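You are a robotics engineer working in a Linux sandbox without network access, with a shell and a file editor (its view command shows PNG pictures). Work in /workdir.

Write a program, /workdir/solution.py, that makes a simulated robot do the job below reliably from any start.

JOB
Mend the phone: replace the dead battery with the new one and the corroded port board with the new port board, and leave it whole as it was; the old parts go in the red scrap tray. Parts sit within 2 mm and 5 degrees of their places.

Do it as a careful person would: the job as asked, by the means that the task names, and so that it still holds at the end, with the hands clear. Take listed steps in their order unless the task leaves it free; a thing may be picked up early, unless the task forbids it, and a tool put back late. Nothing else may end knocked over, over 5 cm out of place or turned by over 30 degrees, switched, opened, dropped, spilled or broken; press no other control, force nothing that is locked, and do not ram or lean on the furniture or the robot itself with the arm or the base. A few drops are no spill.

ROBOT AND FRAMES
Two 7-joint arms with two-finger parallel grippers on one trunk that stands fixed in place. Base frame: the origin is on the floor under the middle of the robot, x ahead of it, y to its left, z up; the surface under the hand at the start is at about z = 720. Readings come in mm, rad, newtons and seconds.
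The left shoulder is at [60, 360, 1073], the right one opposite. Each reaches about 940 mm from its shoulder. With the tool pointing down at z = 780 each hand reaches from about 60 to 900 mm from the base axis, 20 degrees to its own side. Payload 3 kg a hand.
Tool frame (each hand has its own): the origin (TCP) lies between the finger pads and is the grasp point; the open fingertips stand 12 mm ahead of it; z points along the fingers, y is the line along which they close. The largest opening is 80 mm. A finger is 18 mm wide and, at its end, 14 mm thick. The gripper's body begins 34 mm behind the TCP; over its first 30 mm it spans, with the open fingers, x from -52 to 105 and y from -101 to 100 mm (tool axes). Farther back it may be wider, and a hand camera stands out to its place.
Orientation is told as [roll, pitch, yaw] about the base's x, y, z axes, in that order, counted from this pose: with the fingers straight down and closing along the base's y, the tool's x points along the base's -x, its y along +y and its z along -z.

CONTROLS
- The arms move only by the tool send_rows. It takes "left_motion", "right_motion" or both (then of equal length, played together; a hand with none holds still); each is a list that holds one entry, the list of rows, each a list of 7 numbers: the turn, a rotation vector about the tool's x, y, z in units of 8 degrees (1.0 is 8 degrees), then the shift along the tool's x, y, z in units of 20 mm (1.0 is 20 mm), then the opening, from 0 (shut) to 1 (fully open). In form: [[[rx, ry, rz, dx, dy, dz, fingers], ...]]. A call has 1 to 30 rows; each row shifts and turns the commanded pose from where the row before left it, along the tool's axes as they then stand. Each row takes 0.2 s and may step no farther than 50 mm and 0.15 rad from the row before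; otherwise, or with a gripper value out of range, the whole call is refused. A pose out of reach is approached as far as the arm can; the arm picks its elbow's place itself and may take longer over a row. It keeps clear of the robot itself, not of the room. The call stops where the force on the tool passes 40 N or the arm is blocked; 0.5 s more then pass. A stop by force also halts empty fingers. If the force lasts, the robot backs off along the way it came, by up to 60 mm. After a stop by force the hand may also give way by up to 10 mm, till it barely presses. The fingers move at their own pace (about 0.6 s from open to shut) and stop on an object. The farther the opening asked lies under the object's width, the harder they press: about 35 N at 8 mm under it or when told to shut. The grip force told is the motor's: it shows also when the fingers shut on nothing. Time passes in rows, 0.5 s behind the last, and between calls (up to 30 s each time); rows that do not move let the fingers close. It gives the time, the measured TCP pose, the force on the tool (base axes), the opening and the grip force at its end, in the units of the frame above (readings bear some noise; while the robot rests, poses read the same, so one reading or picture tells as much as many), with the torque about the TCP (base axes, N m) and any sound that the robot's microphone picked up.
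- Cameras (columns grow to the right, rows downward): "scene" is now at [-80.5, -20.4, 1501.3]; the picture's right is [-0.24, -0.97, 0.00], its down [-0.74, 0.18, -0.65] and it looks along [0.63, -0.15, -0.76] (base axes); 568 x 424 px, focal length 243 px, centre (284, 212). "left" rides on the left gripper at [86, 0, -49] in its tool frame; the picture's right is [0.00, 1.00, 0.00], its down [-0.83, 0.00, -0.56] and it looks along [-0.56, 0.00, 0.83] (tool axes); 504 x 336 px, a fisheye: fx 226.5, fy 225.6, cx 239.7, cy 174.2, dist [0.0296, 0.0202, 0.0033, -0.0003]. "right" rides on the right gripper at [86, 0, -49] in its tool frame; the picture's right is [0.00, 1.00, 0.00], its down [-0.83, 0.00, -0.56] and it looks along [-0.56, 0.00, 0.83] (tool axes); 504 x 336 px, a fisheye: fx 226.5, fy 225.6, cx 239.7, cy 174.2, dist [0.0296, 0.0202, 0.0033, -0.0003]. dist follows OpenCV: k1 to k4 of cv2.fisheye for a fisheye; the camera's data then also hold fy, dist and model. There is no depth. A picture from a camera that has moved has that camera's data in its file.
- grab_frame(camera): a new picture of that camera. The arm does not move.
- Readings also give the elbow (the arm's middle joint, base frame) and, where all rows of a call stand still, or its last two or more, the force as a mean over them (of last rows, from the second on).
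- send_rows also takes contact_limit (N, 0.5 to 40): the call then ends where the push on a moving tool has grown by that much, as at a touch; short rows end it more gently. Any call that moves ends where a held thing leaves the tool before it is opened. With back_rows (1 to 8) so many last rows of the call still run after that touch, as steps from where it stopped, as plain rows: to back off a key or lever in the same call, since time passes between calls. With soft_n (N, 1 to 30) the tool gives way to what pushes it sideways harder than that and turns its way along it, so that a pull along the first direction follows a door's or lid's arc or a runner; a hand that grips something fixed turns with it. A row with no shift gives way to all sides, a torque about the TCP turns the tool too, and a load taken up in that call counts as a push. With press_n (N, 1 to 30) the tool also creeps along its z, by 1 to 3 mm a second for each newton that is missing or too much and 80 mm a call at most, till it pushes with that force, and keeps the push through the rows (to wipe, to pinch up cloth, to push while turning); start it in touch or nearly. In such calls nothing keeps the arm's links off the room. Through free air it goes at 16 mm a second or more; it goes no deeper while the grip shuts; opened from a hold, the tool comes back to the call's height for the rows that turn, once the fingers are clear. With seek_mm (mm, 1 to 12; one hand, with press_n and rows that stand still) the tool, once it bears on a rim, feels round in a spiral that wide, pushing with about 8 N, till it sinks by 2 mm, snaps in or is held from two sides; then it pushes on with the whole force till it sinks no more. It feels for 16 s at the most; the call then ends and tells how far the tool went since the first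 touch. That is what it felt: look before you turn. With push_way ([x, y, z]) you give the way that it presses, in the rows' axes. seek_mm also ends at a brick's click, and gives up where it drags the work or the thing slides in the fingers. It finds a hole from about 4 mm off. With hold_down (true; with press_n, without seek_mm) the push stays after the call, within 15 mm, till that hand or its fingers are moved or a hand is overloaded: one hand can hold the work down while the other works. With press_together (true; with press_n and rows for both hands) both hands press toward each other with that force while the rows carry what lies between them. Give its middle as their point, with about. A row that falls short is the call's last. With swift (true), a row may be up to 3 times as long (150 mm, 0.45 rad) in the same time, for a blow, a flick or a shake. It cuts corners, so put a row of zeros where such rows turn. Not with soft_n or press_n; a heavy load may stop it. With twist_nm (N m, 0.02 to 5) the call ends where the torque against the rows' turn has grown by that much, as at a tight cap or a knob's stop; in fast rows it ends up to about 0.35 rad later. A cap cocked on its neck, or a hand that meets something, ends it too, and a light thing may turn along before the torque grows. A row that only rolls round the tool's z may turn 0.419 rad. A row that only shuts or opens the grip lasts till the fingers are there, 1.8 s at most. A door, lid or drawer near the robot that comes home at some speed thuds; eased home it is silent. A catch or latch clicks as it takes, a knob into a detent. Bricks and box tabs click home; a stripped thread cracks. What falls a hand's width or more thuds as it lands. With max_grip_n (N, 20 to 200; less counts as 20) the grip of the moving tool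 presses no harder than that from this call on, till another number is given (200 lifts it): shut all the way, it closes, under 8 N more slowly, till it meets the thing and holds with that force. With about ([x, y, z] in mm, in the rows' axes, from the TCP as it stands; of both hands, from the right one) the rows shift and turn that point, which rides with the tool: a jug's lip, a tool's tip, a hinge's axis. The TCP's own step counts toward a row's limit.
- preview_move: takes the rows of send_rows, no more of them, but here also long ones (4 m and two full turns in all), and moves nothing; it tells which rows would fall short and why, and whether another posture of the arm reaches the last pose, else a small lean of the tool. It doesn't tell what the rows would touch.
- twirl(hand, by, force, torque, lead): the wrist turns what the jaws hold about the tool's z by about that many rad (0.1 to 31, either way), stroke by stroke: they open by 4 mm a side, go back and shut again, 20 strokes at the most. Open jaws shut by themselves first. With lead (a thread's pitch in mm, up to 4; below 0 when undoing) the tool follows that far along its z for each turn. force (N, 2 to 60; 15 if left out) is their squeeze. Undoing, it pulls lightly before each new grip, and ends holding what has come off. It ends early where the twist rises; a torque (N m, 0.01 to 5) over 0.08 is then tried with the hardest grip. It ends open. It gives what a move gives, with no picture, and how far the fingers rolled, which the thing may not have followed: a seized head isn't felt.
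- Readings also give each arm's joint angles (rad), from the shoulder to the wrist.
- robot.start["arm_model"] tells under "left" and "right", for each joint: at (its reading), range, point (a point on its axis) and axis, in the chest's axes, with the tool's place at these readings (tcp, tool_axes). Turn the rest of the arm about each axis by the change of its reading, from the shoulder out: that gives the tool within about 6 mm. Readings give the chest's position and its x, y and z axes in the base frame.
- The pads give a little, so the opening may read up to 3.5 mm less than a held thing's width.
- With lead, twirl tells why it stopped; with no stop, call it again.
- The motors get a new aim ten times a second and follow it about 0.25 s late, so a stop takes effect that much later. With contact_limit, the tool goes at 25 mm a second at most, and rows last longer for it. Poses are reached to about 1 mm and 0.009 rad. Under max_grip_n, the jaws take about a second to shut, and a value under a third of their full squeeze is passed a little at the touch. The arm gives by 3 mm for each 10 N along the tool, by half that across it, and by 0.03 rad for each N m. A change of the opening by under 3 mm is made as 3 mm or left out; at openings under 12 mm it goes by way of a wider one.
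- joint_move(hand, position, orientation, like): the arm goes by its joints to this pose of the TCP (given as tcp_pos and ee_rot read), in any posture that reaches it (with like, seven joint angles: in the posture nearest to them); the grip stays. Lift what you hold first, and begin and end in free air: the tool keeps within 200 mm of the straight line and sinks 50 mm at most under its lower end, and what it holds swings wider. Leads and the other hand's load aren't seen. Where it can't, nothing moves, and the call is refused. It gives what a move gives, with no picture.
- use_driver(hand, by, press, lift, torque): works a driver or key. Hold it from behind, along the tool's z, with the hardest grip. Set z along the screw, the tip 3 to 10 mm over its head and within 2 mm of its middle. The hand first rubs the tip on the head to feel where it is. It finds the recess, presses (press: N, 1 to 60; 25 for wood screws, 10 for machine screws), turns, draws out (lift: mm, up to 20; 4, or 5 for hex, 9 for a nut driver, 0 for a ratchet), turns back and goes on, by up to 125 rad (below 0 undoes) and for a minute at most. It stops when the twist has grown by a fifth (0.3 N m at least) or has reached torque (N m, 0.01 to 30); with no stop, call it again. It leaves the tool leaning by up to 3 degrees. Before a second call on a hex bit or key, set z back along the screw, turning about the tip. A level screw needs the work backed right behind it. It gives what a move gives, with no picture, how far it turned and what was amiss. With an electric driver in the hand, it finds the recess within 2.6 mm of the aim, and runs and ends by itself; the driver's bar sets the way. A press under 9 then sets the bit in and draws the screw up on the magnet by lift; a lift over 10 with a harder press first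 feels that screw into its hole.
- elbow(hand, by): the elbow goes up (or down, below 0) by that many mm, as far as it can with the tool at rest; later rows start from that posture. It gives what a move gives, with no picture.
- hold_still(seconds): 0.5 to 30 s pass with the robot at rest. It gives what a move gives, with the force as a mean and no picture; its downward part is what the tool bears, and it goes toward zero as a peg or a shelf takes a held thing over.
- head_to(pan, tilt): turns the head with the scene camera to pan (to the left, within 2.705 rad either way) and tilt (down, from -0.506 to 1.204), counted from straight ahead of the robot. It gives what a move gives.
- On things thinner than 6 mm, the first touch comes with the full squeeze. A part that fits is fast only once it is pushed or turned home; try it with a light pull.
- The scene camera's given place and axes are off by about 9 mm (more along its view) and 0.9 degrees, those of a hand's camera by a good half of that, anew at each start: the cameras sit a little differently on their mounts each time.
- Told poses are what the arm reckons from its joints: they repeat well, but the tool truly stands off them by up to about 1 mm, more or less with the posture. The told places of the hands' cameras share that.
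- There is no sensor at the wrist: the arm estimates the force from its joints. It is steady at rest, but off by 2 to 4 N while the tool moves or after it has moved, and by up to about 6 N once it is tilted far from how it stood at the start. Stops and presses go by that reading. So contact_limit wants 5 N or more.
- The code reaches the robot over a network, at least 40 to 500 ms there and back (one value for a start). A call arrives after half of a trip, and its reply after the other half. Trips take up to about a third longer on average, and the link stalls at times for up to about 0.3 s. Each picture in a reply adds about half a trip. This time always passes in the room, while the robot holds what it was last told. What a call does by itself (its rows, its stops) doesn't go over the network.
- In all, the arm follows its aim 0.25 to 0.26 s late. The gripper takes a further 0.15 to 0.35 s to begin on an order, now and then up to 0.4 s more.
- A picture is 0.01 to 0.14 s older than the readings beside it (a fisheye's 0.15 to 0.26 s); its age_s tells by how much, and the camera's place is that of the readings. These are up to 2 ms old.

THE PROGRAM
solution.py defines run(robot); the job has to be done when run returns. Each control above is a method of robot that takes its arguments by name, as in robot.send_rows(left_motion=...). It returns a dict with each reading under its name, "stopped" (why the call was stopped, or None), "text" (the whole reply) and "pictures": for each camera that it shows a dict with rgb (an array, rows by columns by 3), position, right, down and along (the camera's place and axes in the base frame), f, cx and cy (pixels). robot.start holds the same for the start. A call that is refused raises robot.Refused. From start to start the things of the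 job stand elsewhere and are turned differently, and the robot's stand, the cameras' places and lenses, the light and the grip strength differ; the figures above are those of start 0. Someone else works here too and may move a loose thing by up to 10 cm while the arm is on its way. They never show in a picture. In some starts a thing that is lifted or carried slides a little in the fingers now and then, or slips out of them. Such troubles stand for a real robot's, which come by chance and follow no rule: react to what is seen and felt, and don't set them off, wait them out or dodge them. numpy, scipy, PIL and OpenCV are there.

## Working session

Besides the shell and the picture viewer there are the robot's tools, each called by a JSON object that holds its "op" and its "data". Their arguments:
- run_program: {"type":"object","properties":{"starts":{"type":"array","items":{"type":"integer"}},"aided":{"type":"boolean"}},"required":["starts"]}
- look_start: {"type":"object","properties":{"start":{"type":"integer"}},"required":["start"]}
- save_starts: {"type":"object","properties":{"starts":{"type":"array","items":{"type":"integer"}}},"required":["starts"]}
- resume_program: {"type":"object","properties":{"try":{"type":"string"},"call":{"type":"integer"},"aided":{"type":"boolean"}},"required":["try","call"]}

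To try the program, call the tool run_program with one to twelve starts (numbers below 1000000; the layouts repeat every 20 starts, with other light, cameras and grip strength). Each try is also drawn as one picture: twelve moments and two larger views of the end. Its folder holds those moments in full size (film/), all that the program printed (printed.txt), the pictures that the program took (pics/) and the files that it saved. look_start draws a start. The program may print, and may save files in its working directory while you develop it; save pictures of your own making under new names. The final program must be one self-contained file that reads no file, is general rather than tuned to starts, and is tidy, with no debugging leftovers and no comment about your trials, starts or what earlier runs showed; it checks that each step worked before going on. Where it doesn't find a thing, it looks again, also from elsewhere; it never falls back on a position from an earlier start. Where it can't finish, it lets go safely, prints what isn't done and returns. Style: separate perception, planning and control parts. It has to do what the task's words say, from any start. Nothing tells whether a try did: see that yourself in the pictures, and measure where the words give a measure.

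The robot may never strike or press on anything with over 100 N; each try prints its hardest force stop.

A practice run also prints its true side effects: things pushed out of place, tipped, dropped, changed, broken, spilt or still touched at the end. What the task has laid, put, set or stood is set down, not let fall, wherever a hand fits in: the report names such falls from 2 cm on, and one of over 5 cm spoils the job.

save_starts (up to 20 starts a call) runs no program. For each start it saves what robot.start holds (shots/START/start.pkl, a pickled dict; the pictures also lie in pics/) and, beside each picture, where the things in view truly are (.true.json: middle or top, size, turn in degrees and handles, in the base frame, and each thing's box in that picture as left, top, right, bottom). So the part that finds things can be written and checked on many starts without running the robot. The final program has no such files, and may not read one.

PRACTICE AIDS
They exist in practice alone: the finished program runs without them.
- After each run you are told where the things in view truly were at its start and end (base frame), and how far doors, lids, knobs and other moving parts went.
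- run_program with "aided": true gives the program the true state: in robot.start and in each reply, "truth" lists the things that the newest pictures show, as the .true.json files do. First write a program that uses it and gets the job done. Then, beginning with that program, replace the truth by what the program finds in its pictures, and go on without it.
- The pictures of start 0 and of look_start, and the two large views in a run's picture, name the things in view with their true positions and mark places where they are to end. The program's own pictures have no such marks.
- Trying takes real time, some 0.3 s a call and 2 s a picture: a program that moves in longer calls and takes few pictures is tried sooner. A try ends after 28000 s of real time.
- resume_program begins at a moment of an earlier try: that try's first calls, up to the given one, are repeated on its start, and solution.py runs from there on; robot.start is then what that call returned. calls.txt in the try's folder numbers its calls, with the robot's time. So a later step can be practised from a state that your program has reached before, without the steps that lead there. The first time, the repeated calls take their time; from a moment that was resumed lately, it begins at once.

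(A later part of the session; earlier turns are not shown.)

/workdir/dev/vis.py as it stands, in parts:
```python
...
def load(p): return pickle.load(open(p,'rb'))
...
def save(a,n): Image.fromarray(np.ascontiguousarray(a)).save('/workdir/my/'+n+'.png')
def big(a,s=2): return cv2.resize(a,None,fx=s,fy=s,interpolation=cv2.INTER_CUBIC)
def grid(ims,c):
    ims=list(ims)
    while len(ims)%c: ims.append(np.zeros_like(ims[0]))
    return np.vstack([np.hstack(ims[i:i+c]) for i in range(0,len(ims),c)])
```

```bash
cd /workdir; cat $(ls -d runs/*|tail -1)/printed.txt | cut -c1-220
```

```text
go t=1.4 [ 506  300 1020] -> [ 505.4  299.7 1019.7] rot [-0.1  0.  -0.1] open 80.0 gf 0.1 F [0.8 0.6 1.1] T [-0.14, -0.19, 0.08]
go t=4.5 [ 500 -100  950] -> [500.9 -99.6 949.7] rot [ 0.   0.  90.2] open 80.0 gf 0.0 F [-0.8  0.6  0.9] T [0.01, -0.1, -0.05]
go t=6.9 [480  10 760] -> [479.3   9.8 760.1] rot [ 0.  0. 90.] open 80.0 gf 0.1 F [ 0.5  0.8 -0.2] T [-0.09, 0.02, -0.01]
go t=8.0 [480  10 760] -> [480.2   9.6 760. ] rot [ 0.  0. 90.] open 80.0 gf 0.1 F [0.2 1.1 0.2] T [-0.08, -0.01, -0.06]
go t=9.0 [480  10 760] -> [480.3  10.6 759.9] rot [ 0.  0. 90.] open 80.0 gf 0.1 F [-0.1  1.1  0.4] T [-0.1, -0.01, -0.04]
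go t=10.1 [480  10 760] -> [480.3   9.4 760.1] rot [ 0.  0. 90.] open 80.0 gf 0.1 F [0.2 1.4 0.4] T [-0.15, 0.03, -0.04]
zero rows
go t=11.1 [480.3   9.4 760.1] -> [480.2   9.4 760.1] rot [ 0.  0. 90.] open 80.0 gf 0.0 F [0.1 1.5 0.6] T [-0.18, 0.04, -0.03]
go t=12.2 [480.2   9.4 760.1] -> [480.2   9.4 760.1] rot [ 0.  0. 90.] open 80.0 gf 0.1 F [0.2 1.4 0.4] T [-0.16, 0.04, -0.04]
go t=13.2 [480.2   9.4 760.1] -> [480.2   9.4 760.1] rot [ 0.  0. 90.] open 80.0 gf 0.0 F [0.1 1.3 0.5] T [-0.14, 0.02, -0.03]
small steps
[480.2   9.4 760.1]
[480.3   9.4 760.1]
[480.    8.5 759.9]
[480.    8.6 759.9]
[480.    8.6 759.9]
go t=19.3 [480  10 750] -> [479.6   9.3 750.5] rot [ 0.  0. 90.] open 80.0 gf 0.2 F [-0.2  1.4  1.3] T [-0.08, -0.04, -0.05]
STOP stopped in row 22 (right hand): the force on the tool changed by as much as was asked; the commanded pose now lies on the row's line, as far along as the tool got
go t=24.3 [480  10 720] -> [480.5   9.5 732.1] rot [ 0.  0. 90.] open 80.0 gf 0.1 F [-0.9  0.3  0.9] T [0.09, -0.01, 0.03]
[480.5   9.5 732.1] [-1.   0.2  0.5]
go t=26.3 [480  10 750] -> [479.3   9.5 749.4] rot [ 0.  0. 90.] open 80.0 gf 0.0 F [-0.5  1.  -1.1] T [0.09, 0.0, 0.09]
go t=28.2 [480  10 750] -> [479.7  10.7 750.9] rot [ 0.   0.  89.7] open 66.0 gf 0.1 F [-0.7  0.7 -1.2] T [0.07, -0.14, 0.09]
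STOP stopped in row 22 (right hand): the force on the tool changed by as much as was asked; the commanded pose now lies on the row's line, as far along as the tool got
go t=33.1 [480  10 720] -> [480.2  10.9 732. ] rot [ 0.   0.  89.7] open 66.0 gf 0.1 F [0.6 0.4 0.9] T [0.04, -0.01, 0.05]
[480.1  10.3 732.3] [-0.1  0.6  0.4]
go t=35.1 [480  10 750] -> [479.3  10.1 749.8] rot [ 0.   0.  90.2] open 66.0 gf 0.1 F [-0.3  1.1 -0.8] T [0.01, -0.03, 0.02]
go t=37.0 [480  10 750] -> [480.7  10.8 750.1] rot [ 0.   0.  90.2] open 58.0 gf 0.1 F [-0.1  1.1 -0.5] T [-0.03, -0.05, 0.04]
STOP stopped in row 21 (right hand): the force on the tool changed by as much as was asked; the commanded pose now lies on the row's line, as far along as the tool got
go t=41.9 [480  10 720] -> [481.   10.1 732.1] rot [ 0.   0.  90.2] open 58.0 gf 0.2 F [-0.6  1.2  0.1] T [-0.09, -0.1, -0.01]
[481.1  10.1 732.1] [-0.6  1.2  0.1]
go t=44.0 [480  10 750] -> [479.1  10.2 749.8] rot [ 0.   0.  89.7] open 58.0 gf 0.1 F [-0.1  0.5 -0.1] T [-0.07, 0.07, -0.04]
go t=45.9 [480  10 750] -> [480.4   9.8 750.7] rot [ 0.   0.  90.2] open 50.0 gf 0.0 F [-0.7  0.5 -0.4] T [0.02, -0.03, 0.01]
STOP stopped in row 22 (right hand): the force on the tool changed by as much as was asked; the commanded pose now lies on the row's line, as far along as the tool got
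go t=50.9 [480  10 720] -> [481.    9.8 732.3] rot [ 0.   0.  90.2] open 50.0 gf 0.1 F [0.3 0.6 0.2] T [-0.04, -0.01, -0.07]
[481.    9.8 732.3] [0.4 0.6 0.1]
go t=52.8 [480  10 750] -> [478.8  10.  750.1] rot [ 0.   0.  90.2] open 50.0 gf 0.1 F [-0.3  0.5 -1. ] T [0.14, -0.01, 0.01]
go t=54.7 [480  10 750] -> [480.6   9.9 749.9] rot [ 0.   0.  89.7] open 44.0 gf 0.0 F [-0.3  0.5 -1.3] T [0.03, -0.09, 0.05]
STOP stopped in row 21 (right hand): the force on the tool changed by as much as was asked; the commanded pose now lies on the row's line, as far along as the tool got
go t=59.5 [480  10 720] -> [480.9  10.  732.2] rot [ 0.   0.  89.7] open 44.0 gf 0.1 F [ 1.2 -0.8 -0.1] T [0.11, 0.1, -0.06]
[481.   10.  732.2] [ 1.1 -0.7 -0.2]
go t=61.6 [480  10 750] -> [479.8  10.  749.8] rot [ 0.   0.  89.7] open 44.0 gf 0.1 F [ 0.8  0.3 -1.5] T [0.05, 0.21, 0.07]
go t=63.4 [480  10 750] -> [479.7  10.  749.7] rot [ 0.   0.  90.2] open 20.0 gf 0.0 F [ 1.   0.5 -1.6] T [-0.04, 0.14, 0.04]
STOP stopped in row 20 (right hand): the force on the tool changed by as much as was asked; the commanded pose now lies on the row's line, as far along as the tool got
go t=68.0 [480  10 720] -> [480.2  10.4 732.2] rot [ 0.   0.  90.2] open 20.0 gf 0.1 F [1.1 0.5 1.8] T [0.06, 0.26, 0.06]
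[480.2  10.4 732.2] [1.3 0.7 1.7]
go t=70.0 [480  10 750] -> [479.6   9.1 749.3] rot [ 0.1  0.  90.1] open 20.0 gf 0.1 F [0.3 1.1 0.7] T [-0.11, 0.1, 0.06]
go t=71.9 [480  10 750] -> [480.2  10.1 750.6] rot [ 0.1  0.  90.2] open 0.0 gf 27.3 F [0.6 0.8 0.9] T [0.03, 0.04, -0.08]
STOP stopped in row 21 (right hand): the force on the tool passed its limit at 40 N (the readings are from after the stop); the commanded pose is now the measured one
go t=76.6 [480  10 720] -> [480.5  10.7 732. ] rot [ 0.   0.  90.2] open 10.0 gf 0.1 F [0.9 0.5 1.9] T [-0.01, 0.21, 0.12]
[480.5  10.7 732. ] [1.1 0.7 1.1]
go t=78.6 [480  10 750] -> [479.6   9.  749.4] rot [ 0.1  0.  90.1] open 0.0 gf 0.2 F [ 0.8 -0.1 -0.6] T [0.22, 0.16, 0.0]
go t=80.2 [480  10 790] -> [480.3  10.8 790.5] rot [-0.2 -0.2 89.8] open 80.0 gf 0.0 F [1.2 0.5 0.5] T [0.11, 0.03, 0.01]
go t=83.5 [480 200 850] -> [480.3 200.9 849.9] rot [  0.2 -44.9 -90.2] open 80.0 gf 0.0 F [-3.4  2.7 -0.2] T [0.04, -0.53, 0.38]
go t=85.6 [480  75 745] -> [480.2  75.1 745.4] rot [  0.  -44.9 -89.9] open 80.0 gf 0.1 F [-2.7  1.2  0.1] T [0.12, -0.54, 0.37]
go t=87.9 [480.3  10.8 790.5] -> [480.3  11.  790.6] rot [-0.2 -0.2 89.8] open 80.0 gf 0.1 F [0.4 1.  0.2] T [-0.01, 0.05, 0.09]
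go t=90.9 [480.3  11.  790.6] -> [480.3  11.  790.5] rot [-0.2 -0.2 89.8] open 60.0 gf 0.0 F [0.5 1.1 0.2] T [-0.02, 0.06, 0.12]
go t=93.8 [480.3  11.  790.5] -> [480.3  11.  790.5] rot [-0.2 -0.2 89.8] open 44.0 gf 0.1 F [0.5 1.1 0.1] T [-0.02, 0.06, 0.09]
go t=96.7 [480.3  11.  790.5] -> [480.3  11.  790.5] rot [-0.2 -0.2 89.8] open 0.0 gf 27.1 F [0.6 1.2 0.1] T [-0.04, 0.09, 0.1]
go t=98.8 [ 480 -100  950] -> [481.  -99.9 950.5] rot [ 0.1 -0.1 89.9] open 80.0 gf 0.0 F [ 0.4  0.  -1.3] T [0.1, 0.05, 0.14]
go t=100.1 [480 150 800] -> [479.5 149.5 799.2] rot [  0.  -44.9 -89.9] open 80.0 gf 0.0 F [-3.   1.2 -0.1] T [0.34, -0.66, 0.39]
go t=101.5 [610 150 800] -> [610.1 149.8 800.2] rot [ -0.3 -44.8 -89.9] open 80.0 gf 0.1 F [-3.5  0.5  0.1] T [0.28, -0.47, 0.32]
go t=103.0 [610 100 750] -> [610.4 100.  750.1] rot [  0.  -45.3 -90. ] open 80.0 gf 0.0 F [-3.5  2.6  0.1] T [0.18, -0.55, 0.44]
```

```bash
cd /workdir/dev; python3 -c "
from vis import *
D='../runs/005_start0/'
save(grid([big(load(D+n+'.pkl')['rgb'][::-1,::-1][20:280,110:410],2) for n in ('fing80','fing44','fing0','own44','own0','end')],3),'a')
"
```

```text
(no output)
```

View /workdir/my/a.png

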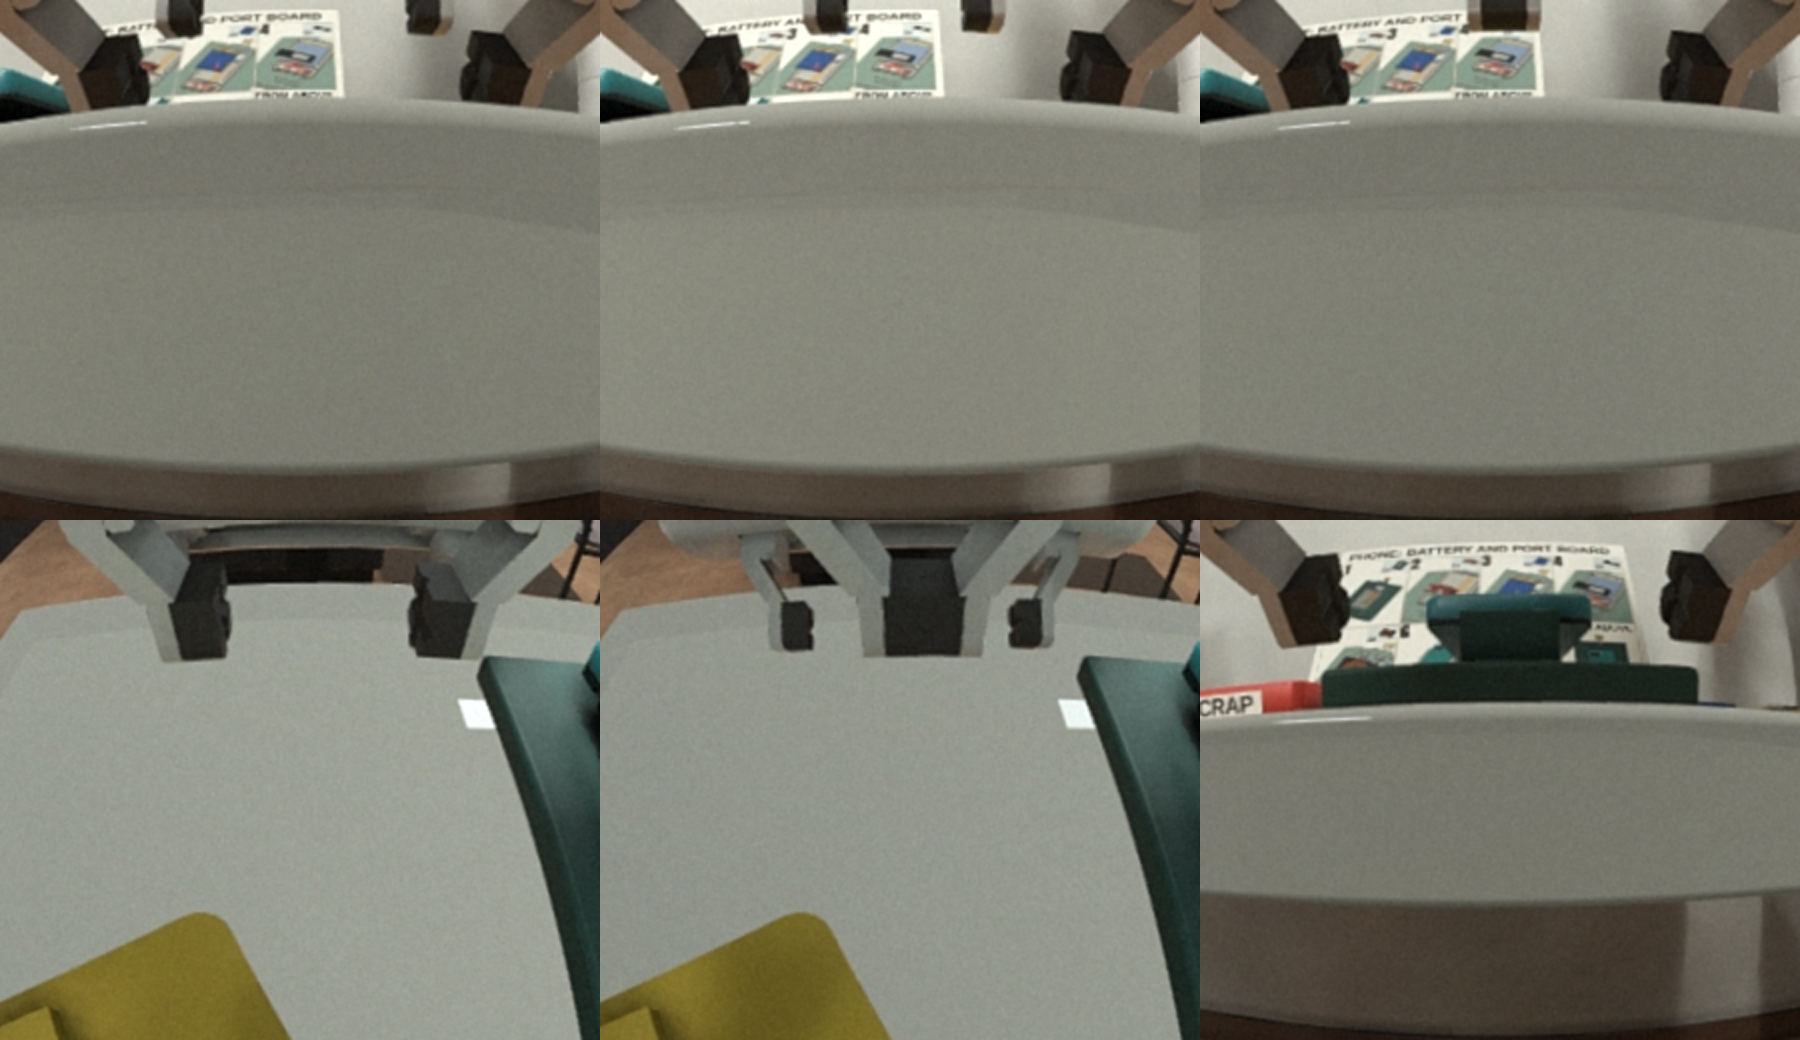

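```bash
cd /workdir; cat > dev/base.py <<'E'
import numpy as np, cv2, pickle, time
from scipy.spatial.transform import Rotation as Rot
R0=np.diag([-1.,1,-1])
def rpy2R(e): return Rot.from_euler('xyz',e).as_matrix()@R0
def down(yaw,pitch=0,roll=0): return rpy2R(np.radians([roll,pitch,yaw]))
CAM=np.array([86.,0,-49])
KNOWN=set()
class Arm:
    def __init__(s,robot,hand):
        s.r=robot; s.h=hand; s.upd(robot.start if 'left_tcp_pos' in robot.start else robot.hold_still(seconds=0.5)); s.g=min(1,s.open/80); s.cp=s.p; s.cR=s.R; KNOWN.update(s.d.keys())
    def upd(s,d):
        s.d=d; h=s.h
        s.p=np.array(d[h+'_tcp_pos'],float); s.R=rpy2R(d[h+'_ee_rot']); s.open=d[h+'_opening']; s.f=np.array(d[h+'_ft_force'])
        for k in d:
            if KNOWN and k not in KNOWN and 'allow' not in k and k!='truth': print('   ##',k,d[k])
        return d
    def rows(s,p,R,g,step=40,turn=0.14,hold=0):
        p=np.array(p,float)
        rv=Rot.from_matrix(s.cR.T@R).as_rotvec()
        n=max(1,int(np.ceil(max(np.linalg.norm(p-s.cp)/step,np.linalg.norm(rv)/turn))))
        out=[];Rc=s.cR
        for i in range(n):
            out.append([*(np.degrees(rv/n)/8),*(Rc.T@(p-s.cp)/n/20),g]); Rc=Rc@Rot.from_rotvec(rv/n).as_matrix()
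        out+=[[0]*6+[g]]*hold
        return [[float(x) for x in r] for r in out]
    def send(s,rows,**k):
        for i in range(0,len(rows),30):
            d=s.upd(s.r.send_rows(**{s.h+'_motion':[rows[i:i+30]]},**k))
            if d['stopped']: print('STOP',d['stopped']); break
        return d
    def go(s,p=None,R=None,g=None,step=40,hold=0,turn=0.14,q=False,**k):
        if g is not None: s.g=g/80
        p=s.cp if p is None else np.array(p,float); R=s.cR if R is None else R
        d=s.send(s.rows(p,R,s.g,step,turn,hold),**k)
        if not q: print('go t=%.1f'%d['t'],np.round(p,1),'->',s.p,'rot',np.degrees(d[s.h+'_ee_rot']).round(1),'open',s.open,'gf',d[s.h+'_gripper_force'],'F',s.f,'T',d[s.h+'_ft_torque'])
        if d['stopped'] and "row's line" in d['stopped']:
            u=(p-s.cp)/np.linalg.norm(p-s.cp); s.cp=s.cp+u*((s.p-s.cp)@u); s.cR=R
        elif d['stopped'] or 'press_n' in k: s.cp=s.p; s.cR=s.R
        else: s.cp=p; s.cR=R
        return d
    def by(s,d,**k): return s.go(s.cp+np.array(d,float),**k)
    def pic(s,name,cam=None,show=False):
        cam=cam or s.h
        d=s.r.grab_frame(camera=cam)
        P=dict(d['pictures'][cam]); P['tcp']=s.p; P['R']=s.R; P['truth']=d.get('truth'); P['open']=s.open
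        if show:
            for t in P['truth']:
                if t['name'] not in ('leaflet','red scrap tray','new parts mat','clamped phone'): print('    ',t['name'],t.get('centre'),t['size'],t['yaw'],t.get('tilt'),t.get('foot_top_z'))
        pickle.dump(P,open(name+'.pkl','wb')); return P
E
cat > dev/e3.py <<'E'
def run(robot):
    a=Arm(robot,'right'); b=Arm(robot,'left')
    R=down(90)
    b.go([450,350,1020])
    a.go([500,-100,950],R)
    a.go([610,-18,800],R,g=72)
    a.go([610,-18,768],R,step=5,contact_limit=8); a.pic('c0')
    a.go(g=0,hold=3,max_grip_n=20); a.pic('c1')
    for i in range(4): a.by([0,0,2],step=1,hold=2)
    a.pic('c2',show=True)
    a.by([0,0,30]); a.pic('c3',show=True)
    a.go([725,10,800]); a.go([725,10,745]); a.go([725,10,725],step=1,contact_limit=6); a.pic('c4',show=True)
    a.go(g=72,hold=2); a.by([0,0,80]); a.pic('c5',show=True)
    for i,(yaw,pitch) in enumerate(((90,34),(90,0),(0,34),(0,0),(0,-20))):
        R=down(yaw,pitch); c=np.array([610,-18,758])-R@np.array([-.56,0,.83])*(105 if pitch>0 else 130 if pitch==0 else 170)
        a.go(c-R@CAM+[0,0,20],R,g=80); a.go(c-R@CAM,R,hold=1); a.pic('in%d'%i,show=i==0); a.by([0,0,30])
E
cat dev/base.py dev/e3.py > solution.py; python3 -c "
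exec(open('dev/base.py').read())
for yaw,pitch in ((90,34),(90,0),(0,34),(0,0),(0,-20)):
    R=down(yaw,pitch); c=np.array([610,-18,758])-R@np.array([-.56,0,.83])*(105 if pitch>0 else 130 if pitch==0 else 170); print(c,c-R@CAM)
"
```

```text
[610.         -18.01374773 863.13116717] [610.          25.88303124 774.41773642]
[610.  -90.8 865.9] [610.   -4.8 816.9]
[609.98625227 -18.         863.13116717] [653.88303124 -18.         774.41773642]
[537.2 -18.  865.9] [623.2 -18.  816.9]
[472.28222028 -18.         858.03031115] [569.85477269 -18.         841.39910506]
```

{"op": "run_program", "data": {"starts": [0], "aided": true}}

```text
start 0: the program ran to its end; ended at 49 s after 41 calls; force stops 0; side effects: none; picture: runs/006_start0/film.png
truly, at the start (base frame, mm): new port board middle [411.0, -92.0, 732.0], turned -160.0 degrees; new battery middle [452.0, -167.0, 732.0], turned -145.0 degrees; back cover middle [610.0, -18.0, 759.0], turned -180.0 degrees; red scrap tray top [805.0, -143.0, 724.0], turned -180.0 degrees; new parts mat middle [435.0, -136.0, 725.0], turned -151.0 degrees; leaflet middle [648.0, -401.0, 853.0], turned -180.0 degrees; clamped phone middle [610.0, -27.0, 740.0], turned -180.0 degrees
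truly, at the end (base frame, mm): new port board middle [411.0, -92.0, 732.0], turned -160.0 degrees; new battery middle [452.0, -167.0, 732.0], turned -145.0 degrees; loudspeaker middle [610.0, 31.0, 759.0], turned -180.0 degrees; coil plate middle [610.0, -12.0, 759.0], turned -180.0 degrees; back cover middle [726.0, 10.0, 724.0], turned -180.0 degrees; dead battery middle [610.0, -12.0, 758.0], turned -180.0 degrees; red scrap tray top [805.0, -143.0, 724.0], turned -180.0 degrees; clamped phone middle [610.0, -27.0, 740.0], turned -180.0 degrees; new parts mat middle [435.0, -136.0, 725.0], turned -151.0 degrees; red scrap tray middle [805.0, -143.0, 734.0], turned -180.0 degrees; leaflet middle [648.0, -401.0, 853.0], turned -180.0 degrees
go t=31.2 [610.   25.9 774.4] -> [610.   26.1 774.2] rot [ 0.  33.9 89.8] open 79.6 gf 0.1 F [0.2 2.5 1.1] T [0.03, 0.16, -0.04]
     new port board [411.0, -92.0, 732.0] [44.0, 19.0, 3.0] -160.0 0 [730.0, 733.0]
     new battery [452.0, -167.0, 732.0] [44.0, 58.0, 5.0] -145.0 0 [730.0, 735.0]
     loudspeaker [610.0, 31.0, 759.0] [53.0, 19.0, 6.0] -180.0 0 [756.0, 762.0]
     coil plate [610.0, -12.0, 759.0] [53.0, 44.0, 6.0] -180.0 0 [756.0, 762.0]
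     back cover [726.0, 10.0, 724.0] [60.0, 126.0, 9.0] -180.0 0 [720.0, 729.0]
     dead battery [610.0, -12.0, 758.0] [44.0, 58.0, 5.0] -180.0 0 [756.0, 760.0]
     corroded port board [610.0, 31.0, 757.0] [44.0, 19.0, 3.0] -180.0 0 [756.0, 759.0]
     camera bezel [1010.0, 67.0, 731.0] [32.0, 32.0, 3.0] -168.0 0 [730.0, 733.0]
go t=32.4 [610.   25.9 804.4] -> [610.   25.6 804.5] rot [ 0.  33.9 89.8] open 79.6 gf 0.0 F [ 0.3  2.3 -0.5] T [-0.14, 0.06, 0.04]
go t=34.0 [610.   -4.8 836.9] -> [609.7  -3.9 836.7] rot [ 0.1  0.1 90.2] open 79.6 gf 0.1 F [ 0.3  0.2 -0.7] T [0.04, 0.09, -0.01]
go t=35.1 [610.   -4.8 816.9] -> [610.   -5.4 816.7] rot [ 0.2  0.1 90.1] open 79.6 gf 0.1 F [-0.2  0.3  0.3] T [0.17, -0.11, -0.07]
go t=36.2 [610.   -4.8 846.9] -> [609.2  -4.8 846. ] rot [ 0.   0.  90.1] open 79.6 gf 0.1 F [ 1.1  1.1 -0.1] T [0.04, 0.11, 0.04]
go t=39.2 [653.9 -18.  794.4] -> [654.4 -18.1 794.8] rot [ 0.  33.8 -0.1] open 79.6 gf 0.0 F [0.8 0.  0.5] T [0.23, 0.08, -0.04]
go t=40.2 [653.9 -18.  774.4] -> [653.6 -18.7 774.1] rot [ 0.1 33.9  0.2] open 79.6 gf 0.0 F [-0.6  0.1  0.1] T [0.19, 0.02, 0.0]
go t=41.3 [653.9 -18.  804.4] -> [654.  -18.1 803.2] rot [ 0.  33.9  0.1] open 79.6 gf 0.1 F [ 0.7  0.3 -0.1] T [0.13, -0.04, -0.08]
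go t=43.2 [623.2 -18.  836.9] -> [623.1 -18.8 837.1] rot [ 0.2 -0.2 -0.1] open 79.6 gf 0.1 F [ 1.6 -0.2  0.2] T [0.16, 0.1, 0.0]
go t=44.2 [623.2 -18.  816.9] -> [623.2 -17.4 817.2] rot [ 0.2 -0.1 -0.1] open 79.6 gf 0.1 F [0.6 0.1 0.6] T [0.03, 0.09, -0.05]
go t=45.3 [623.2 -18.  846.9] -> [623.3 -18.4 845.9] rot [ 0.1 -0.1  0. ] open 79.6 gf 0.0 F [0.5 0.  0. ] T [0.04, 0.12, 0.0]
go t=46.5 [569.9 -18.  861.4] -> [570.2 -17.9 861.3] rot [  0.3 -20.2  -0.4] open 79.6 gf 0.0 F [ 0.3  2.  -1. ] T [-0.11, 0.06, -0.04]
go t=47.6 [569.9 -18.  841.4] -> [570.  -18.4 841.4] rot [  0.1 -20.   -0.3] open 79.6 gf 0.1 F [-0.1  0.7  0.2] T [-0.07, 0.02, -0.01]
go t=48.7 [569.9 -18.  871.4] -> [569.8 -17.9 871. ] rot [  0.  -20.   -0.2] open 79.6 gf 0.0 F [ 0.4  0.5 -1.8] T [-0.02, -0.12, 0.05]
```

```bash
cd /workdir; D=$(ls -d runs/*|tail -1); head -c 4500 $D/printed.txt | cut -c1-220; cd dev;  python3 -c "
from vis import *
D='../$D/'
save(grid([big(load(D+n+'.pkl')['rgb'][::-1,::-1][20:300,110:410],2) for n in ('c1','c3','in0','in1','in3','in4')],3),'a')
"
```

```text
go t=1.8 [ 450.  350. 1020.] -> [ 450.1  349.4 1019.7] rot [-0.1 -0.1 -0.1] open 80.0 gf 0.1 F [0.5 0.7 0.6] T [-0.11, 0.01, -0.07]
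go t=4.9 [ 500. -100.  950.] -> [ 500.  -100.1  949.8] rot [-0.1  0.  90.2] open 80.0 gf 0.0 F [ 0.5 -0.2  0.6] T [0.0, 0.0, 0.07]
go t=6.7 [610. -18. 800.] -> [610.3 -18.3 799.6] rot [ 0.2  0.1 90.2] open 72.0 gf 0.0 F [-0.5  1.9  1.2] T [-0.09, -0.03, -0.05]
go t=8.8 [610. -18. 768.] -> [609.9 -18.  767.3] rot [ 0.   0.  90.2] open 72.0 gf 0.2 F [-0.4  2.2  1.7] T [-0.1, 0.02, 0.17]
   ## left_mean force [0.47, -0.35, 0.0]
   ## right_mean force [-0.64, 2.24, 1.51]
   ## heard pop
go t=11.6 [610. -18. 768.] -> [609.5 -18.  767.3] rot [ 0.1  0.  90.2] open 59.6 gf 17.0 F [-0.1  2.2  1.2] T [-0.08, -0.01, 0.14]
   ## left_mean force [0.27, -0.81, 0.8]
   ## right_mean force [0.5, 2.13, 0.59]
go t=13.3 [610. -18. 770.] -> [609.6 -18.1 769.8] rot [ 0.1  0.  90.2] open 59.6 gf 17.2 F [0.5 2.1 0.7] T [-0.12, -0.05, 0.07]
   ## left_mean force [0.25, -0.77, 0.79]
   ## right_mean force [0.4, 1.9, 0.66]
go t=14.8 [610. -18. 772.] -> [609.5 -18.  771.1] rot [ 0.1  0.  90.2] open 59.6 gf 17.0 F [0.5 1.9 0.7] T [-0.15, -0.04, 0.02]
   ## left_mean force [0.24, -0.74, 0.82]
   ## right_mean force [0.47, 1.81, 0.16]
go t=16.2 [610. -18. 774.] -> [609.7 -18.  773.4] rot [ 0.1  0.  90.2] open 59.6 gf 17.5 F [0.6 1.8 0.1] T [-0.15, -0.03, 0.01]
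   ## left_mean force [0.22, -0.75, 0.79]
   ## right_mean force [0.61, 1.96, -0.13]
go t=17.6 [610. -18. 776.] -> [609.5 -18.  775.4] rot [ 0.1  0.  90.2] open 59.6 gf 17.6 F [ 0.6  1.9 -0.2] T [-0.21, 0.05, -0.04]
     new port board [411.0, -92.0, 732.0] [44.0, 19.0, 3.0] -160.0 0 [730.0, 733.0]
     new battery [452.0, -167.0, 732.0] [44.0, 58.0, 5.0] -145.0 0 [730.0, 735.0]
     back cover [610.0, -18.0, 767.0] [60.0, 126.0, 9.0] -180.0 0 [763.0, 772.0]
     camera bezel [1010.0, 67.0, 731.0] [32.0, 32.0, 3.0] -168.0 0 [730.0, 733.0]
     ribbed drying mat [1055.0, -58.0, 725.0] [190.0, 320.0, 10.0] -180.0 0 [720.0, 730.0]
go t=18.7 [610. -18. 806.] -> [609.9 -18.5 805.4] rot [ 0.2  0.1 90.2] open 59.6 gf 17.6 F [ 0.9  0.6 -2.1] T [0.11, 0.05, -0.06]
     new port board [411.0, -92.0, 732.0] [44.0, 19.0, 3.0] -160.0 0 [730.0, 733.0]
     new battery [452.0, -167.0, 732.0] [44.0, 58.0, 5.0] -145.0 0 [730.0, 735.0]
     back cover [611.0, -18.0, 797.0] [60.0, 126.0, 9.0] -180.0 0 [793.0, 802.0]
     camera bezel [1010.0, 67.0, 731.0] [32.0, 32.0, 3.0] -168.0 0 [730.0, 733.0]
go t=20.2 [725.  10. 800.] -> [725.    9.9 800. ] rot [ 0.1  0.  90.2] open 59.6 gf 17.5 F [-0.8  0.5 -0.7] T [0.1, 0.01, 0.07]
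go t=21.3 [725.  10. 745.] -> [725.3  10.3 745.5] rot [-0.1  0.  90.2] open 59.6 gf 17.2 F [-0.2  0.4  0.8] T [0.17, -0.02, 0.02]
   ## stopped in row 16 (right hand) the force on the tool changed by as much as was asked; the commanded pose now lies on the row's line, as far along as the tool got
STOP stopped in row 16 (right hand): the force on the tool changed by as much as was asked; the commanded pose now lies on the row's line, as far along as the tool got
go t=25.2 [725.  10. 725.] -> [725.6   9.9 732.7] rot [ 0.1  0.  90.2] open 59.6 gf 17.8 F [0.2 0.5 0.1] T [0.01, 0.1, 0.01]
     new port board [411.0, -92.0, 732.0] [44.0, 19.0, 3.0] -160.0 0 [730.0, 733.0]
     new battery [452.0, -167.0, 732.0] [44.0, 58.0, 5.0] -145.0 0 [730.0, 735.0]
     loudspeaker [610.0, 31.0, 759.0] [53.0, 19.0, 6.0] -180.0 0 [756.0, 762.0]
     coil plate [610.0, -12.0, 759.0] [53.0, 44.0, 6.0] -180.0 0 [756.0, 762.0]
     back cover [726.0, 10.0, 725.0] [60.0, 126.0, 9.0] -180.0 0 [720.0, 729.0]
     dead battery [610.0, -12.0, 758.0] [44.0, 58.0, 5.0] -180.0 0 [756.0, 760.0]
     corroded port board [610.0, 31.0, 757.0] [44.0, 19.0, 3.0] -180.0 0 [756.0, 759.0]
     camera bezel [1010.0, 67.0, 731.0] [32.0, 32.0, 3.0] -168.0 0 [730.0, 733.0]
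     ribbed drying mat [1055.0, -58.0, 725.0] [190.0, 320.0, 10.0] -180.0 0 [720.0, 730.0]
     camera bezel [1102.0, 5.0, 731.0] [32.0, 32.0, 3.0] -13.0 0 [730.0, 733.0]
     camera bezel [1102.0, 62.0, 731.0] [32.0, 32.0, 3.0] 162.0 0 [730.0, 733.0]
   ## left_mean force [0.34, -0.06, 0.31]
   ## right_mean force [0.2, 0.47, 0.15]
go t=27.1 [725.   10.  732.7] -> [725.7   9.8 732.7] rot [ 0.1  0.  90.2] open 71.6 gf 0.0 F [0.3 0.4 0.1] T [0.01, 0.12, 0.02]
go t=28.1 [725.   10.  812.7] -> [724.4  10.1 811.9] rot [ 0.1  0.  90.2] open 71.6 gf 0.1 F [ 0.   0.3 -2.1] T [0.03, 0.04, 0.05]
     new port board [411.0, -92.0, 732.0] [44.0, 19
```

View /workdir/my/a.png

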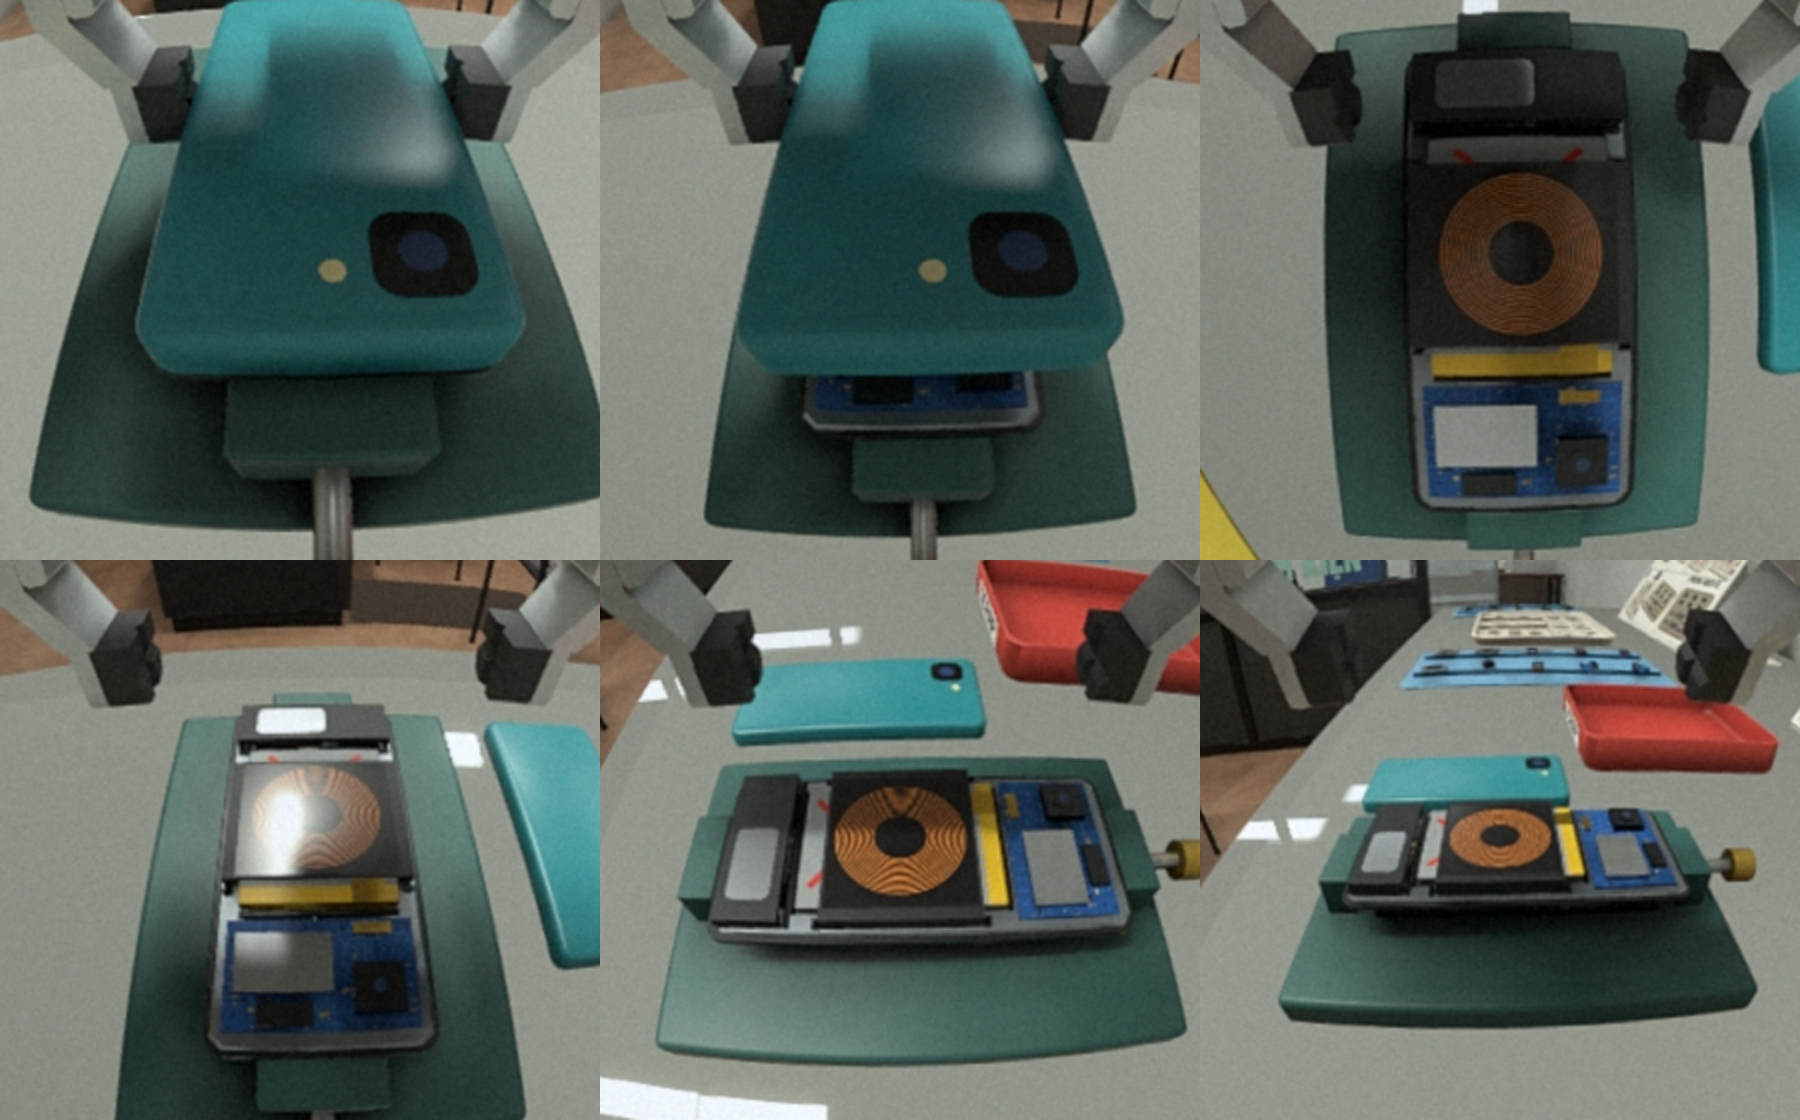

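```bash
cd /workdir; sed -i "s/and 'allow' not in k and/and 'allow' not in k and 'mean' not in k and 'stopped' not in k and/; s/print('STOP',d\['stopped'\])/print('STOP',d['stopped'][:85])/; s/'clamped phone')/'clamped phone','camera bezel','ribbed drying mat','camera module','dual sim holder')/" dev/base.py; tail -2 runs/006_start0/calls.txt; cat > dev/e4.py <<'E'
def views(a,nm,y):
    for i,(yaw,pitch,dist) in enumerate(((90,34,105),(90,0,100),(0,0,100),(0,-30,120))):
        R=down(yaw,pitch); c=np.array([610,y,758])-R@np.array([-.56,0,.83])*dist
        a.go(c-R@CAM+[0,0,30],R,g=80,q=True); a.go(c-R@CAM,R,hold=1,q=True); a.pic(nm+'%d'%i); a.by([0,0,30],q=True)
    a.go([610,0,820],down(90),q=True)
def take(a,nm,y,w,to):
    R=down(90)
    print('==',nm)
    a.go([610,y,800],R,g=w,q=True); a.go([610,y,777],R)
    a.go([610,y,765],R,step=0.5,contact_limit=5); a.pic(nm+'a')
    a.go(g=0,hold=3,max_grip_n=20); a.pic(nm+'b')
    for i in range(2): a.by([0,0,3],step=1,hold=1)
    a.by([0,0,30]); a.pic(nm+'c',show=True)
    a.go([to[0],to[1],800],q=True); a.go([to[0],to[1],to[2]+20],q=True); a.go([to[0],to[1],to[2]+8],step=0.7,contact_limit=5)
    a.go(g=w+6,hold=2); a.by([0,0,70],q=True); a.pic(nm+'d',show=True)
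def run(robot):
    a=Arm(robot,'right'); b=Arm(robot,'left')
    a.go([610,0,860],down(90),q=True)
    take(a,'coil',-12,57,[620,-170,720])
    take(a,'spk',31,57,[520,20,720])
    views(a,'v1',10)
    take(a,'bat',-12,48,[805,-175,724])
    take(a,'port',31,48,[800,-110,724])
    views(a,'v2',10)
E
cat dev/base.py dev/e4.py > solution.py
```

```text
40 47.7 s grab_frame
41 48.7 s send_rows
```

{"op": "resume_program", "data": {"try": "006_start0", "call": 41, "aided": true}}

```text
start 0: the program ran to its end; ended at 185 s after 99 calls; force stops 1, the hardest at 40 N; side effects: none; picture: runs/007_start0/film.png
truly, at the start (base frame, mm): new port board middle [411.0, -92.0, 732.0], turned -160.0 degrees; new battery middle [452.0, -167.0, 732.0], turned -145.0 degrees; back cover middle [610.0, -18.0, 759.0], turned -180.0 degrees; red scrap tray top [805.0, -143.0, 724.0], turned -180.0 degrees; new parts mat middle [435.0, -136.0, 725.0], turned -151.0 degrees; leaflet middle [648.0, -401.0, 853.0], turned -180.0 degrees; clamped phone middle [610.0, -27.0, 740.0], turned -180.0 degrees
truly, at the end (base frame, mm): new port board middle [411.0, -92.0, 732.0], turned -160.0 degrees; new battery middle [452.0, -167.0, 732.0], turned -145.0 degrees; loudspeaker middle [521.0, 20.0, 723.0], turned -180.0 degrees; coil plate middle [621.0, -170.0, 723.0], turned -180.0 degrees; back cover middle [726.0, 10.0, 724.0], turned -180.0 degrees; dead battery middle [807.0, -176.0, 726.0], turned -180.0 degrees; corroded port board middle [802.0, -110.0, 726.0], turned 180.0 degrees; red scrap tray top [805.0, -143.0, 724.0], turned -180.0 degrees; clamped phone middle [610.0, -27.0, 740.0], turned 180.0 degrees; new parts mat middle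 [435.0, -136.0, 725.0], turned -151.0 degrees; red scrap tray middle [805.0, -143.0, 734.0], turned -180.0 degrees; leaflet middle [648.0, -401.0, 853.0], turned -180.0 degrees; camera bezel middle [1010.0, 67.0, 731.0], turned -168.0 degrees
5  0.6 -1.4] T [0.0, 0.11, 0.04]
   ## stops so far 1, the hardest at 40 N
go t=155.6 [610.   31.  805.2] -> [610.7  29.9 805. ] rot [ 0.1  0.2 89.9] open 43.0 gf 20.0 F [ 0.8  1.1 -1.6] T [-0.01, 0.11, -0.12]
     new port board [411.0, -92.0, 732.0] [44.0, 19.0, 3.0] -160.0 0 [730.0, 733.0]
     new battery [452.0, -167.0, 732.0] [44.0, 58.0, 5.0] -145.0 0 [730.0, 735.0]
     loudspeaker [521.0, 20.0, 723.0] [53.0, 19.0, 6.0] -180.0 0 [720.0, 726.0]
     back cover [726.0, 10.0, 724.0] [60.0, 126.0, 9.0] -180.0 0 [720.0, 729.0]
     corroded port board [612.0, 31.0, 794.0] [44.0, 19.0, 3.0] 180.0 0 [792.0, 796.0]
   ## stops so far 1, the hardest at 40 N
   ## stops so far 1, the hardest at 40 N
   ## stops so far 1, the hardest at 40 N
STOP stopped in row 14 (right hand): the force on the tool changed by as much as was asked
go t=162.1 [ 800. -110.  732.] -> [ 801.  -110.6  737.4] rot [ 0.   0.1 89.9] open 43.0 gf 20.5 F [-0.8  0.3  0.9] T [0.03, -0.1, 0.05]
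   ## stops so far 1, the hardest at 40 N
go t=163.6 [ 800.  -110.   737.4] -> [ 801.  -110.6  737.4] rot [ 0.   0.1 89.9] open 54.0 gf 0.1 F [-0.7  0.5  0.1] T [0.04, -0.09, 0.05]
   ## stops so far 1, the hardest at 40 N
     new port board [411.0, -92.0, 732.0] [44.0, 19.0, 3.0] -160.0 0 [730.0, 733.0]
     new battery [452.0, -167.0, 732.0] [44.0, 58.0, 5.0] -145.0 0 [730.0, 735.0]
     loudspeaker [521.0, 20.0, 723.0] [53.0, 19.0, 6.0] -180.0 0 [720.0, 726.0]
     coil plate [621.0, -170.0, 723.0] [53.0, 44.0, 6.0] -180.0 0 [720.0, 726.0]
     back cover [726.0, 10.0, 724.0] [60.0, 126.0, 9.0] -180.0 0 [720.0, 729.0]
     dead battery [807.0, -176.0, 726.0] [44.0, 58.0, 5.0] -180.0 0 [724.0, 729.0]
     corroded port board [802.0, -110.0, 726.0] [44.0, 19.0, 3.0] 180.0 0 [724.0, 727.0]
     charge port board [1009.0, -118.0, 732.0] [44.0, 23.0, 3.0] -12.0 0 [730.0, 733.0]
     charge port board [1008.0, -183.0, 732.0] [44.0, 23.0, 3.0] 163.0 0 [730.0, 733.0]
   ## stops so far 1, the hardest at 40 N
   ## stops so far 1, the hardest at 40 N
   ## stops so far 1, the hardest at 40 N
   ## stops so far 1, the hardest at 40 N
   ## stops so far 1, the hardest at 40 N
   ## stops so far 1, the hardest at 40 N
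   ## stops so far 1, the hardest at 40 N
   ## stops so far 1, the hardest at 40 N
   ## stops so far 1, the hardest at 40 N
   ## stops so far 1, the hardest at 40 N
   ## stops so far 1, the hardest at 40 N
   ## stops so far 1, the hardest at 40 N
   ## stops so far 1, the hardest at 40 N
```

```bash
cd /workdir; D=$(ls -d runs/*|tail -1); echo $D; grep -v "new \|back cov" $D/printed.txt | cut -c1-160 | sed 's/ T \[.*//' | head -60; cd dev;  python3 -c "
from vis import *
D='../$D/'
save(grid([big(load(D+n+'.pkl')['rgb'][::-1,::-1][30:290,135:385],2) for n in ('v10','v11','v12','v13','v20','v21','v22','v23')],4),'a')
"
```

```text
runs/007_start0
== coil
go t=55.0 [610. -12. 777.] -> [610.  -12.5 776.5] rot [ 0.1  0.1 90. ] open 56.6 gf 0.0 F [-1.   0.1  0.9]
STOP stopped in row 24 (right hand): the force on the tool changed by as much as was asked
go t=60.7 [610. -12. 765.] -> [610.4 -11.7 767.7] rot [ 0.2  0.1 90. ] open 56.6 gf 0.1 F [0.4 0.2 0.4]
   ## heard pop
go t=62.8 [610.  -12.  767.7] -> [609.9 -12.  768.7] rot [-0.1  0.  90.2] open 52.4 gf 20.2 F [-1.8  1.   2.2]
go t=64.8 [610.  -12.  770.7] -> [609.9 -11.9 770.4] rot [ 0.   0.  90.2] open 52.4 gf 20.5 F [-1.8  1.3 -0.6]
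go t=66.2 [610.  -12.  773.7] -> [610.2 -12.3 773.5] rot [-0.1  0.  90.2] open 52.4 gf 20.4 F [ 0.7  0.  -1.4]
go t=67.0 [610.  -12.  803.7] -> [610.5 -12.8 803.6] rot [ 0.   0.  90.1] open 52.3 gf 20.4 F [ 0.6  0.5 -1.3]
     coil plate [611.0, -13.0, 795.0] [53.0, 44.0, 6.0] -180.0 1 [792.0, 799.0]
     dead battery [610.0, -12.0, 758.0] [44.0, 58.0, 5.0] 180.0 0 [756.0, 760.0]
STOP stopped in row 15 (right hand): the force on the tool changed by as much as was asked
go t=73.5 [ 620. -170.  728.] -> [ 620.6 -169.7  732.4] rot [ 0.   0.  90.2] open 52.3 gf 20.5 F [1.5 0.5 0.6]
go t=75.1 [ 620.  -170.   732.4] -> [ 620.6 -169.7  732.3] rot [ 0.   0.  90.2] open 63.4 gf 0.1 F [1.2 0.4 0.5]
     loudspeaker [610.0, 31.0, 759.0] [53.0, 19.0, 6.0] -180.0 0 [756.0, 762.0]
     coil plate [621.0, -170.0, 723.0] [53.0, 44.0, 6.0] -180.0 0 [720.0, 726.0]
     dead battery [610.0, -12.0, 758.0] [44.0, 58.0, 5.0] 180.0 0 [756.0, 760.0]
     charge port board [1009.0, -118.0, 732.0] [44.0, 23.0, 3.0] -12.0 0 [730.0, 733.0]
== spk
go t=79.2 [610.  31. 777.] -> [609.2  31.3 776.1] rot [ 0.   0.  90.1] open 58.3 gf 0.1 F [0.9 0.2 0.6]
STOP stopped in row 24 (right hand): the force on the tool changed by as much as was asked
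go t=84.8 [610.  31. 765.] -> [609.4  30.8 766.5] rot [ 0.   0.  90.1] open 58.3 gf 0.1 F [0.6 0.7 0.9]
go t=86.8 [610.   31.  766.5] -> [609.2  31.  766.5] rot [-0.1  0.  90.1] open 56.2 gf 18.0 F [0.6 0.8 0.9]
   ## heard pop
go t=89.1 [610.   31.  769.5] -> [609.8  31.3 769.3] rot [ 0.1  0.  90.2] open 52.4 gf 20.1 F [ 0.4  1.1 -0.3]
go t=90.5 [610.   31.  772.5] -> [609.7  31.2 772.3] rot [ 0.1  0.  90.2] open 52.4 gf 19.8 F [ 0.4  0.7 -0.1]
go t=91.5 [610.   31.  802.5] -> [609.2  30.7 802.7] rot [ 0.   0.  90.1] open 52.4 gf 19.4 F [0.3 0.9 0.1]
     loudspeaker [610.0, 31.0, 793.0] [53.0, 19.0, 6.0] 180.0 0 [790.0, 796.0]
     dead battery [610.0, -12.0, 758.0] [44.0, 58.0, 5.0] 180.0 0 [756.0, 760.0]
     corroded port board [610.0, 31.0, 757.0] [44.0, 19.0, 3.0] 180.0 0 [756.0, 759.0]
   ## stops so far 1, the hardest at 40 N
STOP stopped in row 2 (right hand): the force on the tool passed its limit at 40 N (the re
   ## stops so far 1, the hardest at 40 N
STOP stopped in row 4 (right hand): the force on the tool changed by as much as was asked;
go t=95.8 [520.  20. 728.] -> [519.7  20.  748.2] rot [ 0.3  0.1 90.1] open 52.4 gf 19.9 F [ 0.8 -0.5 -0.4]
   ## stops so far 1, the hardest at 40 N
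go t=97.4 [519.8  20.2 748.2] -> [519.7  20.  748.3] rot [ 0.3  0.1 90.1] open 63.4 gf 0.1 F [ 1.6 -0.2 -0.9]
   ## stops so far 1, the hardest at 40 N
     loudspeaker [521.0, 20.0, 723.0] [53.0, 19.0, 6.0] -180.0 0 [720.0, 726.0]
     coil plate [621.0, -170.0, 723.0] [53.0, 44.0, 6.0] -180.0 0 [720.0, 726.0]
     dead battery [610.0, -12.0, 758.0] [44.0, 58.0, 5.0] 180.0 0 [756.0, 760.0]
     corroded port board [610.0, 31.0, 757.0] [44.0, 19.0, 3.0] 180.0 0 [756.0, 759.0]
   ## stops so far 1, the hardest at 40 N
   ## stops so far 1, the hardest at 40 N
   ## stops so far 1, the hardest at 40 N
   ## stops so far 1, the hardest at 40 N
   ## stops so far 1, the hardest at 40 N
   ## stops so far 1, the hardest at 40 N
   ## stops so far 1, the hardest at 40 N
   ## stops so far 1, the hardest at 40 N
   ## stops so far 1, the hardest at 40 N
   ## stops so far 1, the hardest at 40 N
   ## stops so far 1, the hardest at 40 N
   ## stops so far 1, the hardest at 40 N
   ## stops so far 1, the hardest at 40 N
== bat
   ## stops so far 1, the hardest at 40 N
   ## stops so far 1, the hardest at 40 N
go t=121.2 [610. -12. 777.] -> [610.1 -11.8 777.1] rot [-0.1  0.2 90. ] open 47.0 gf 0.0 F [-0.8  1.1  0.7]
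   ## stops so far 1, the hardest at 40 N
```

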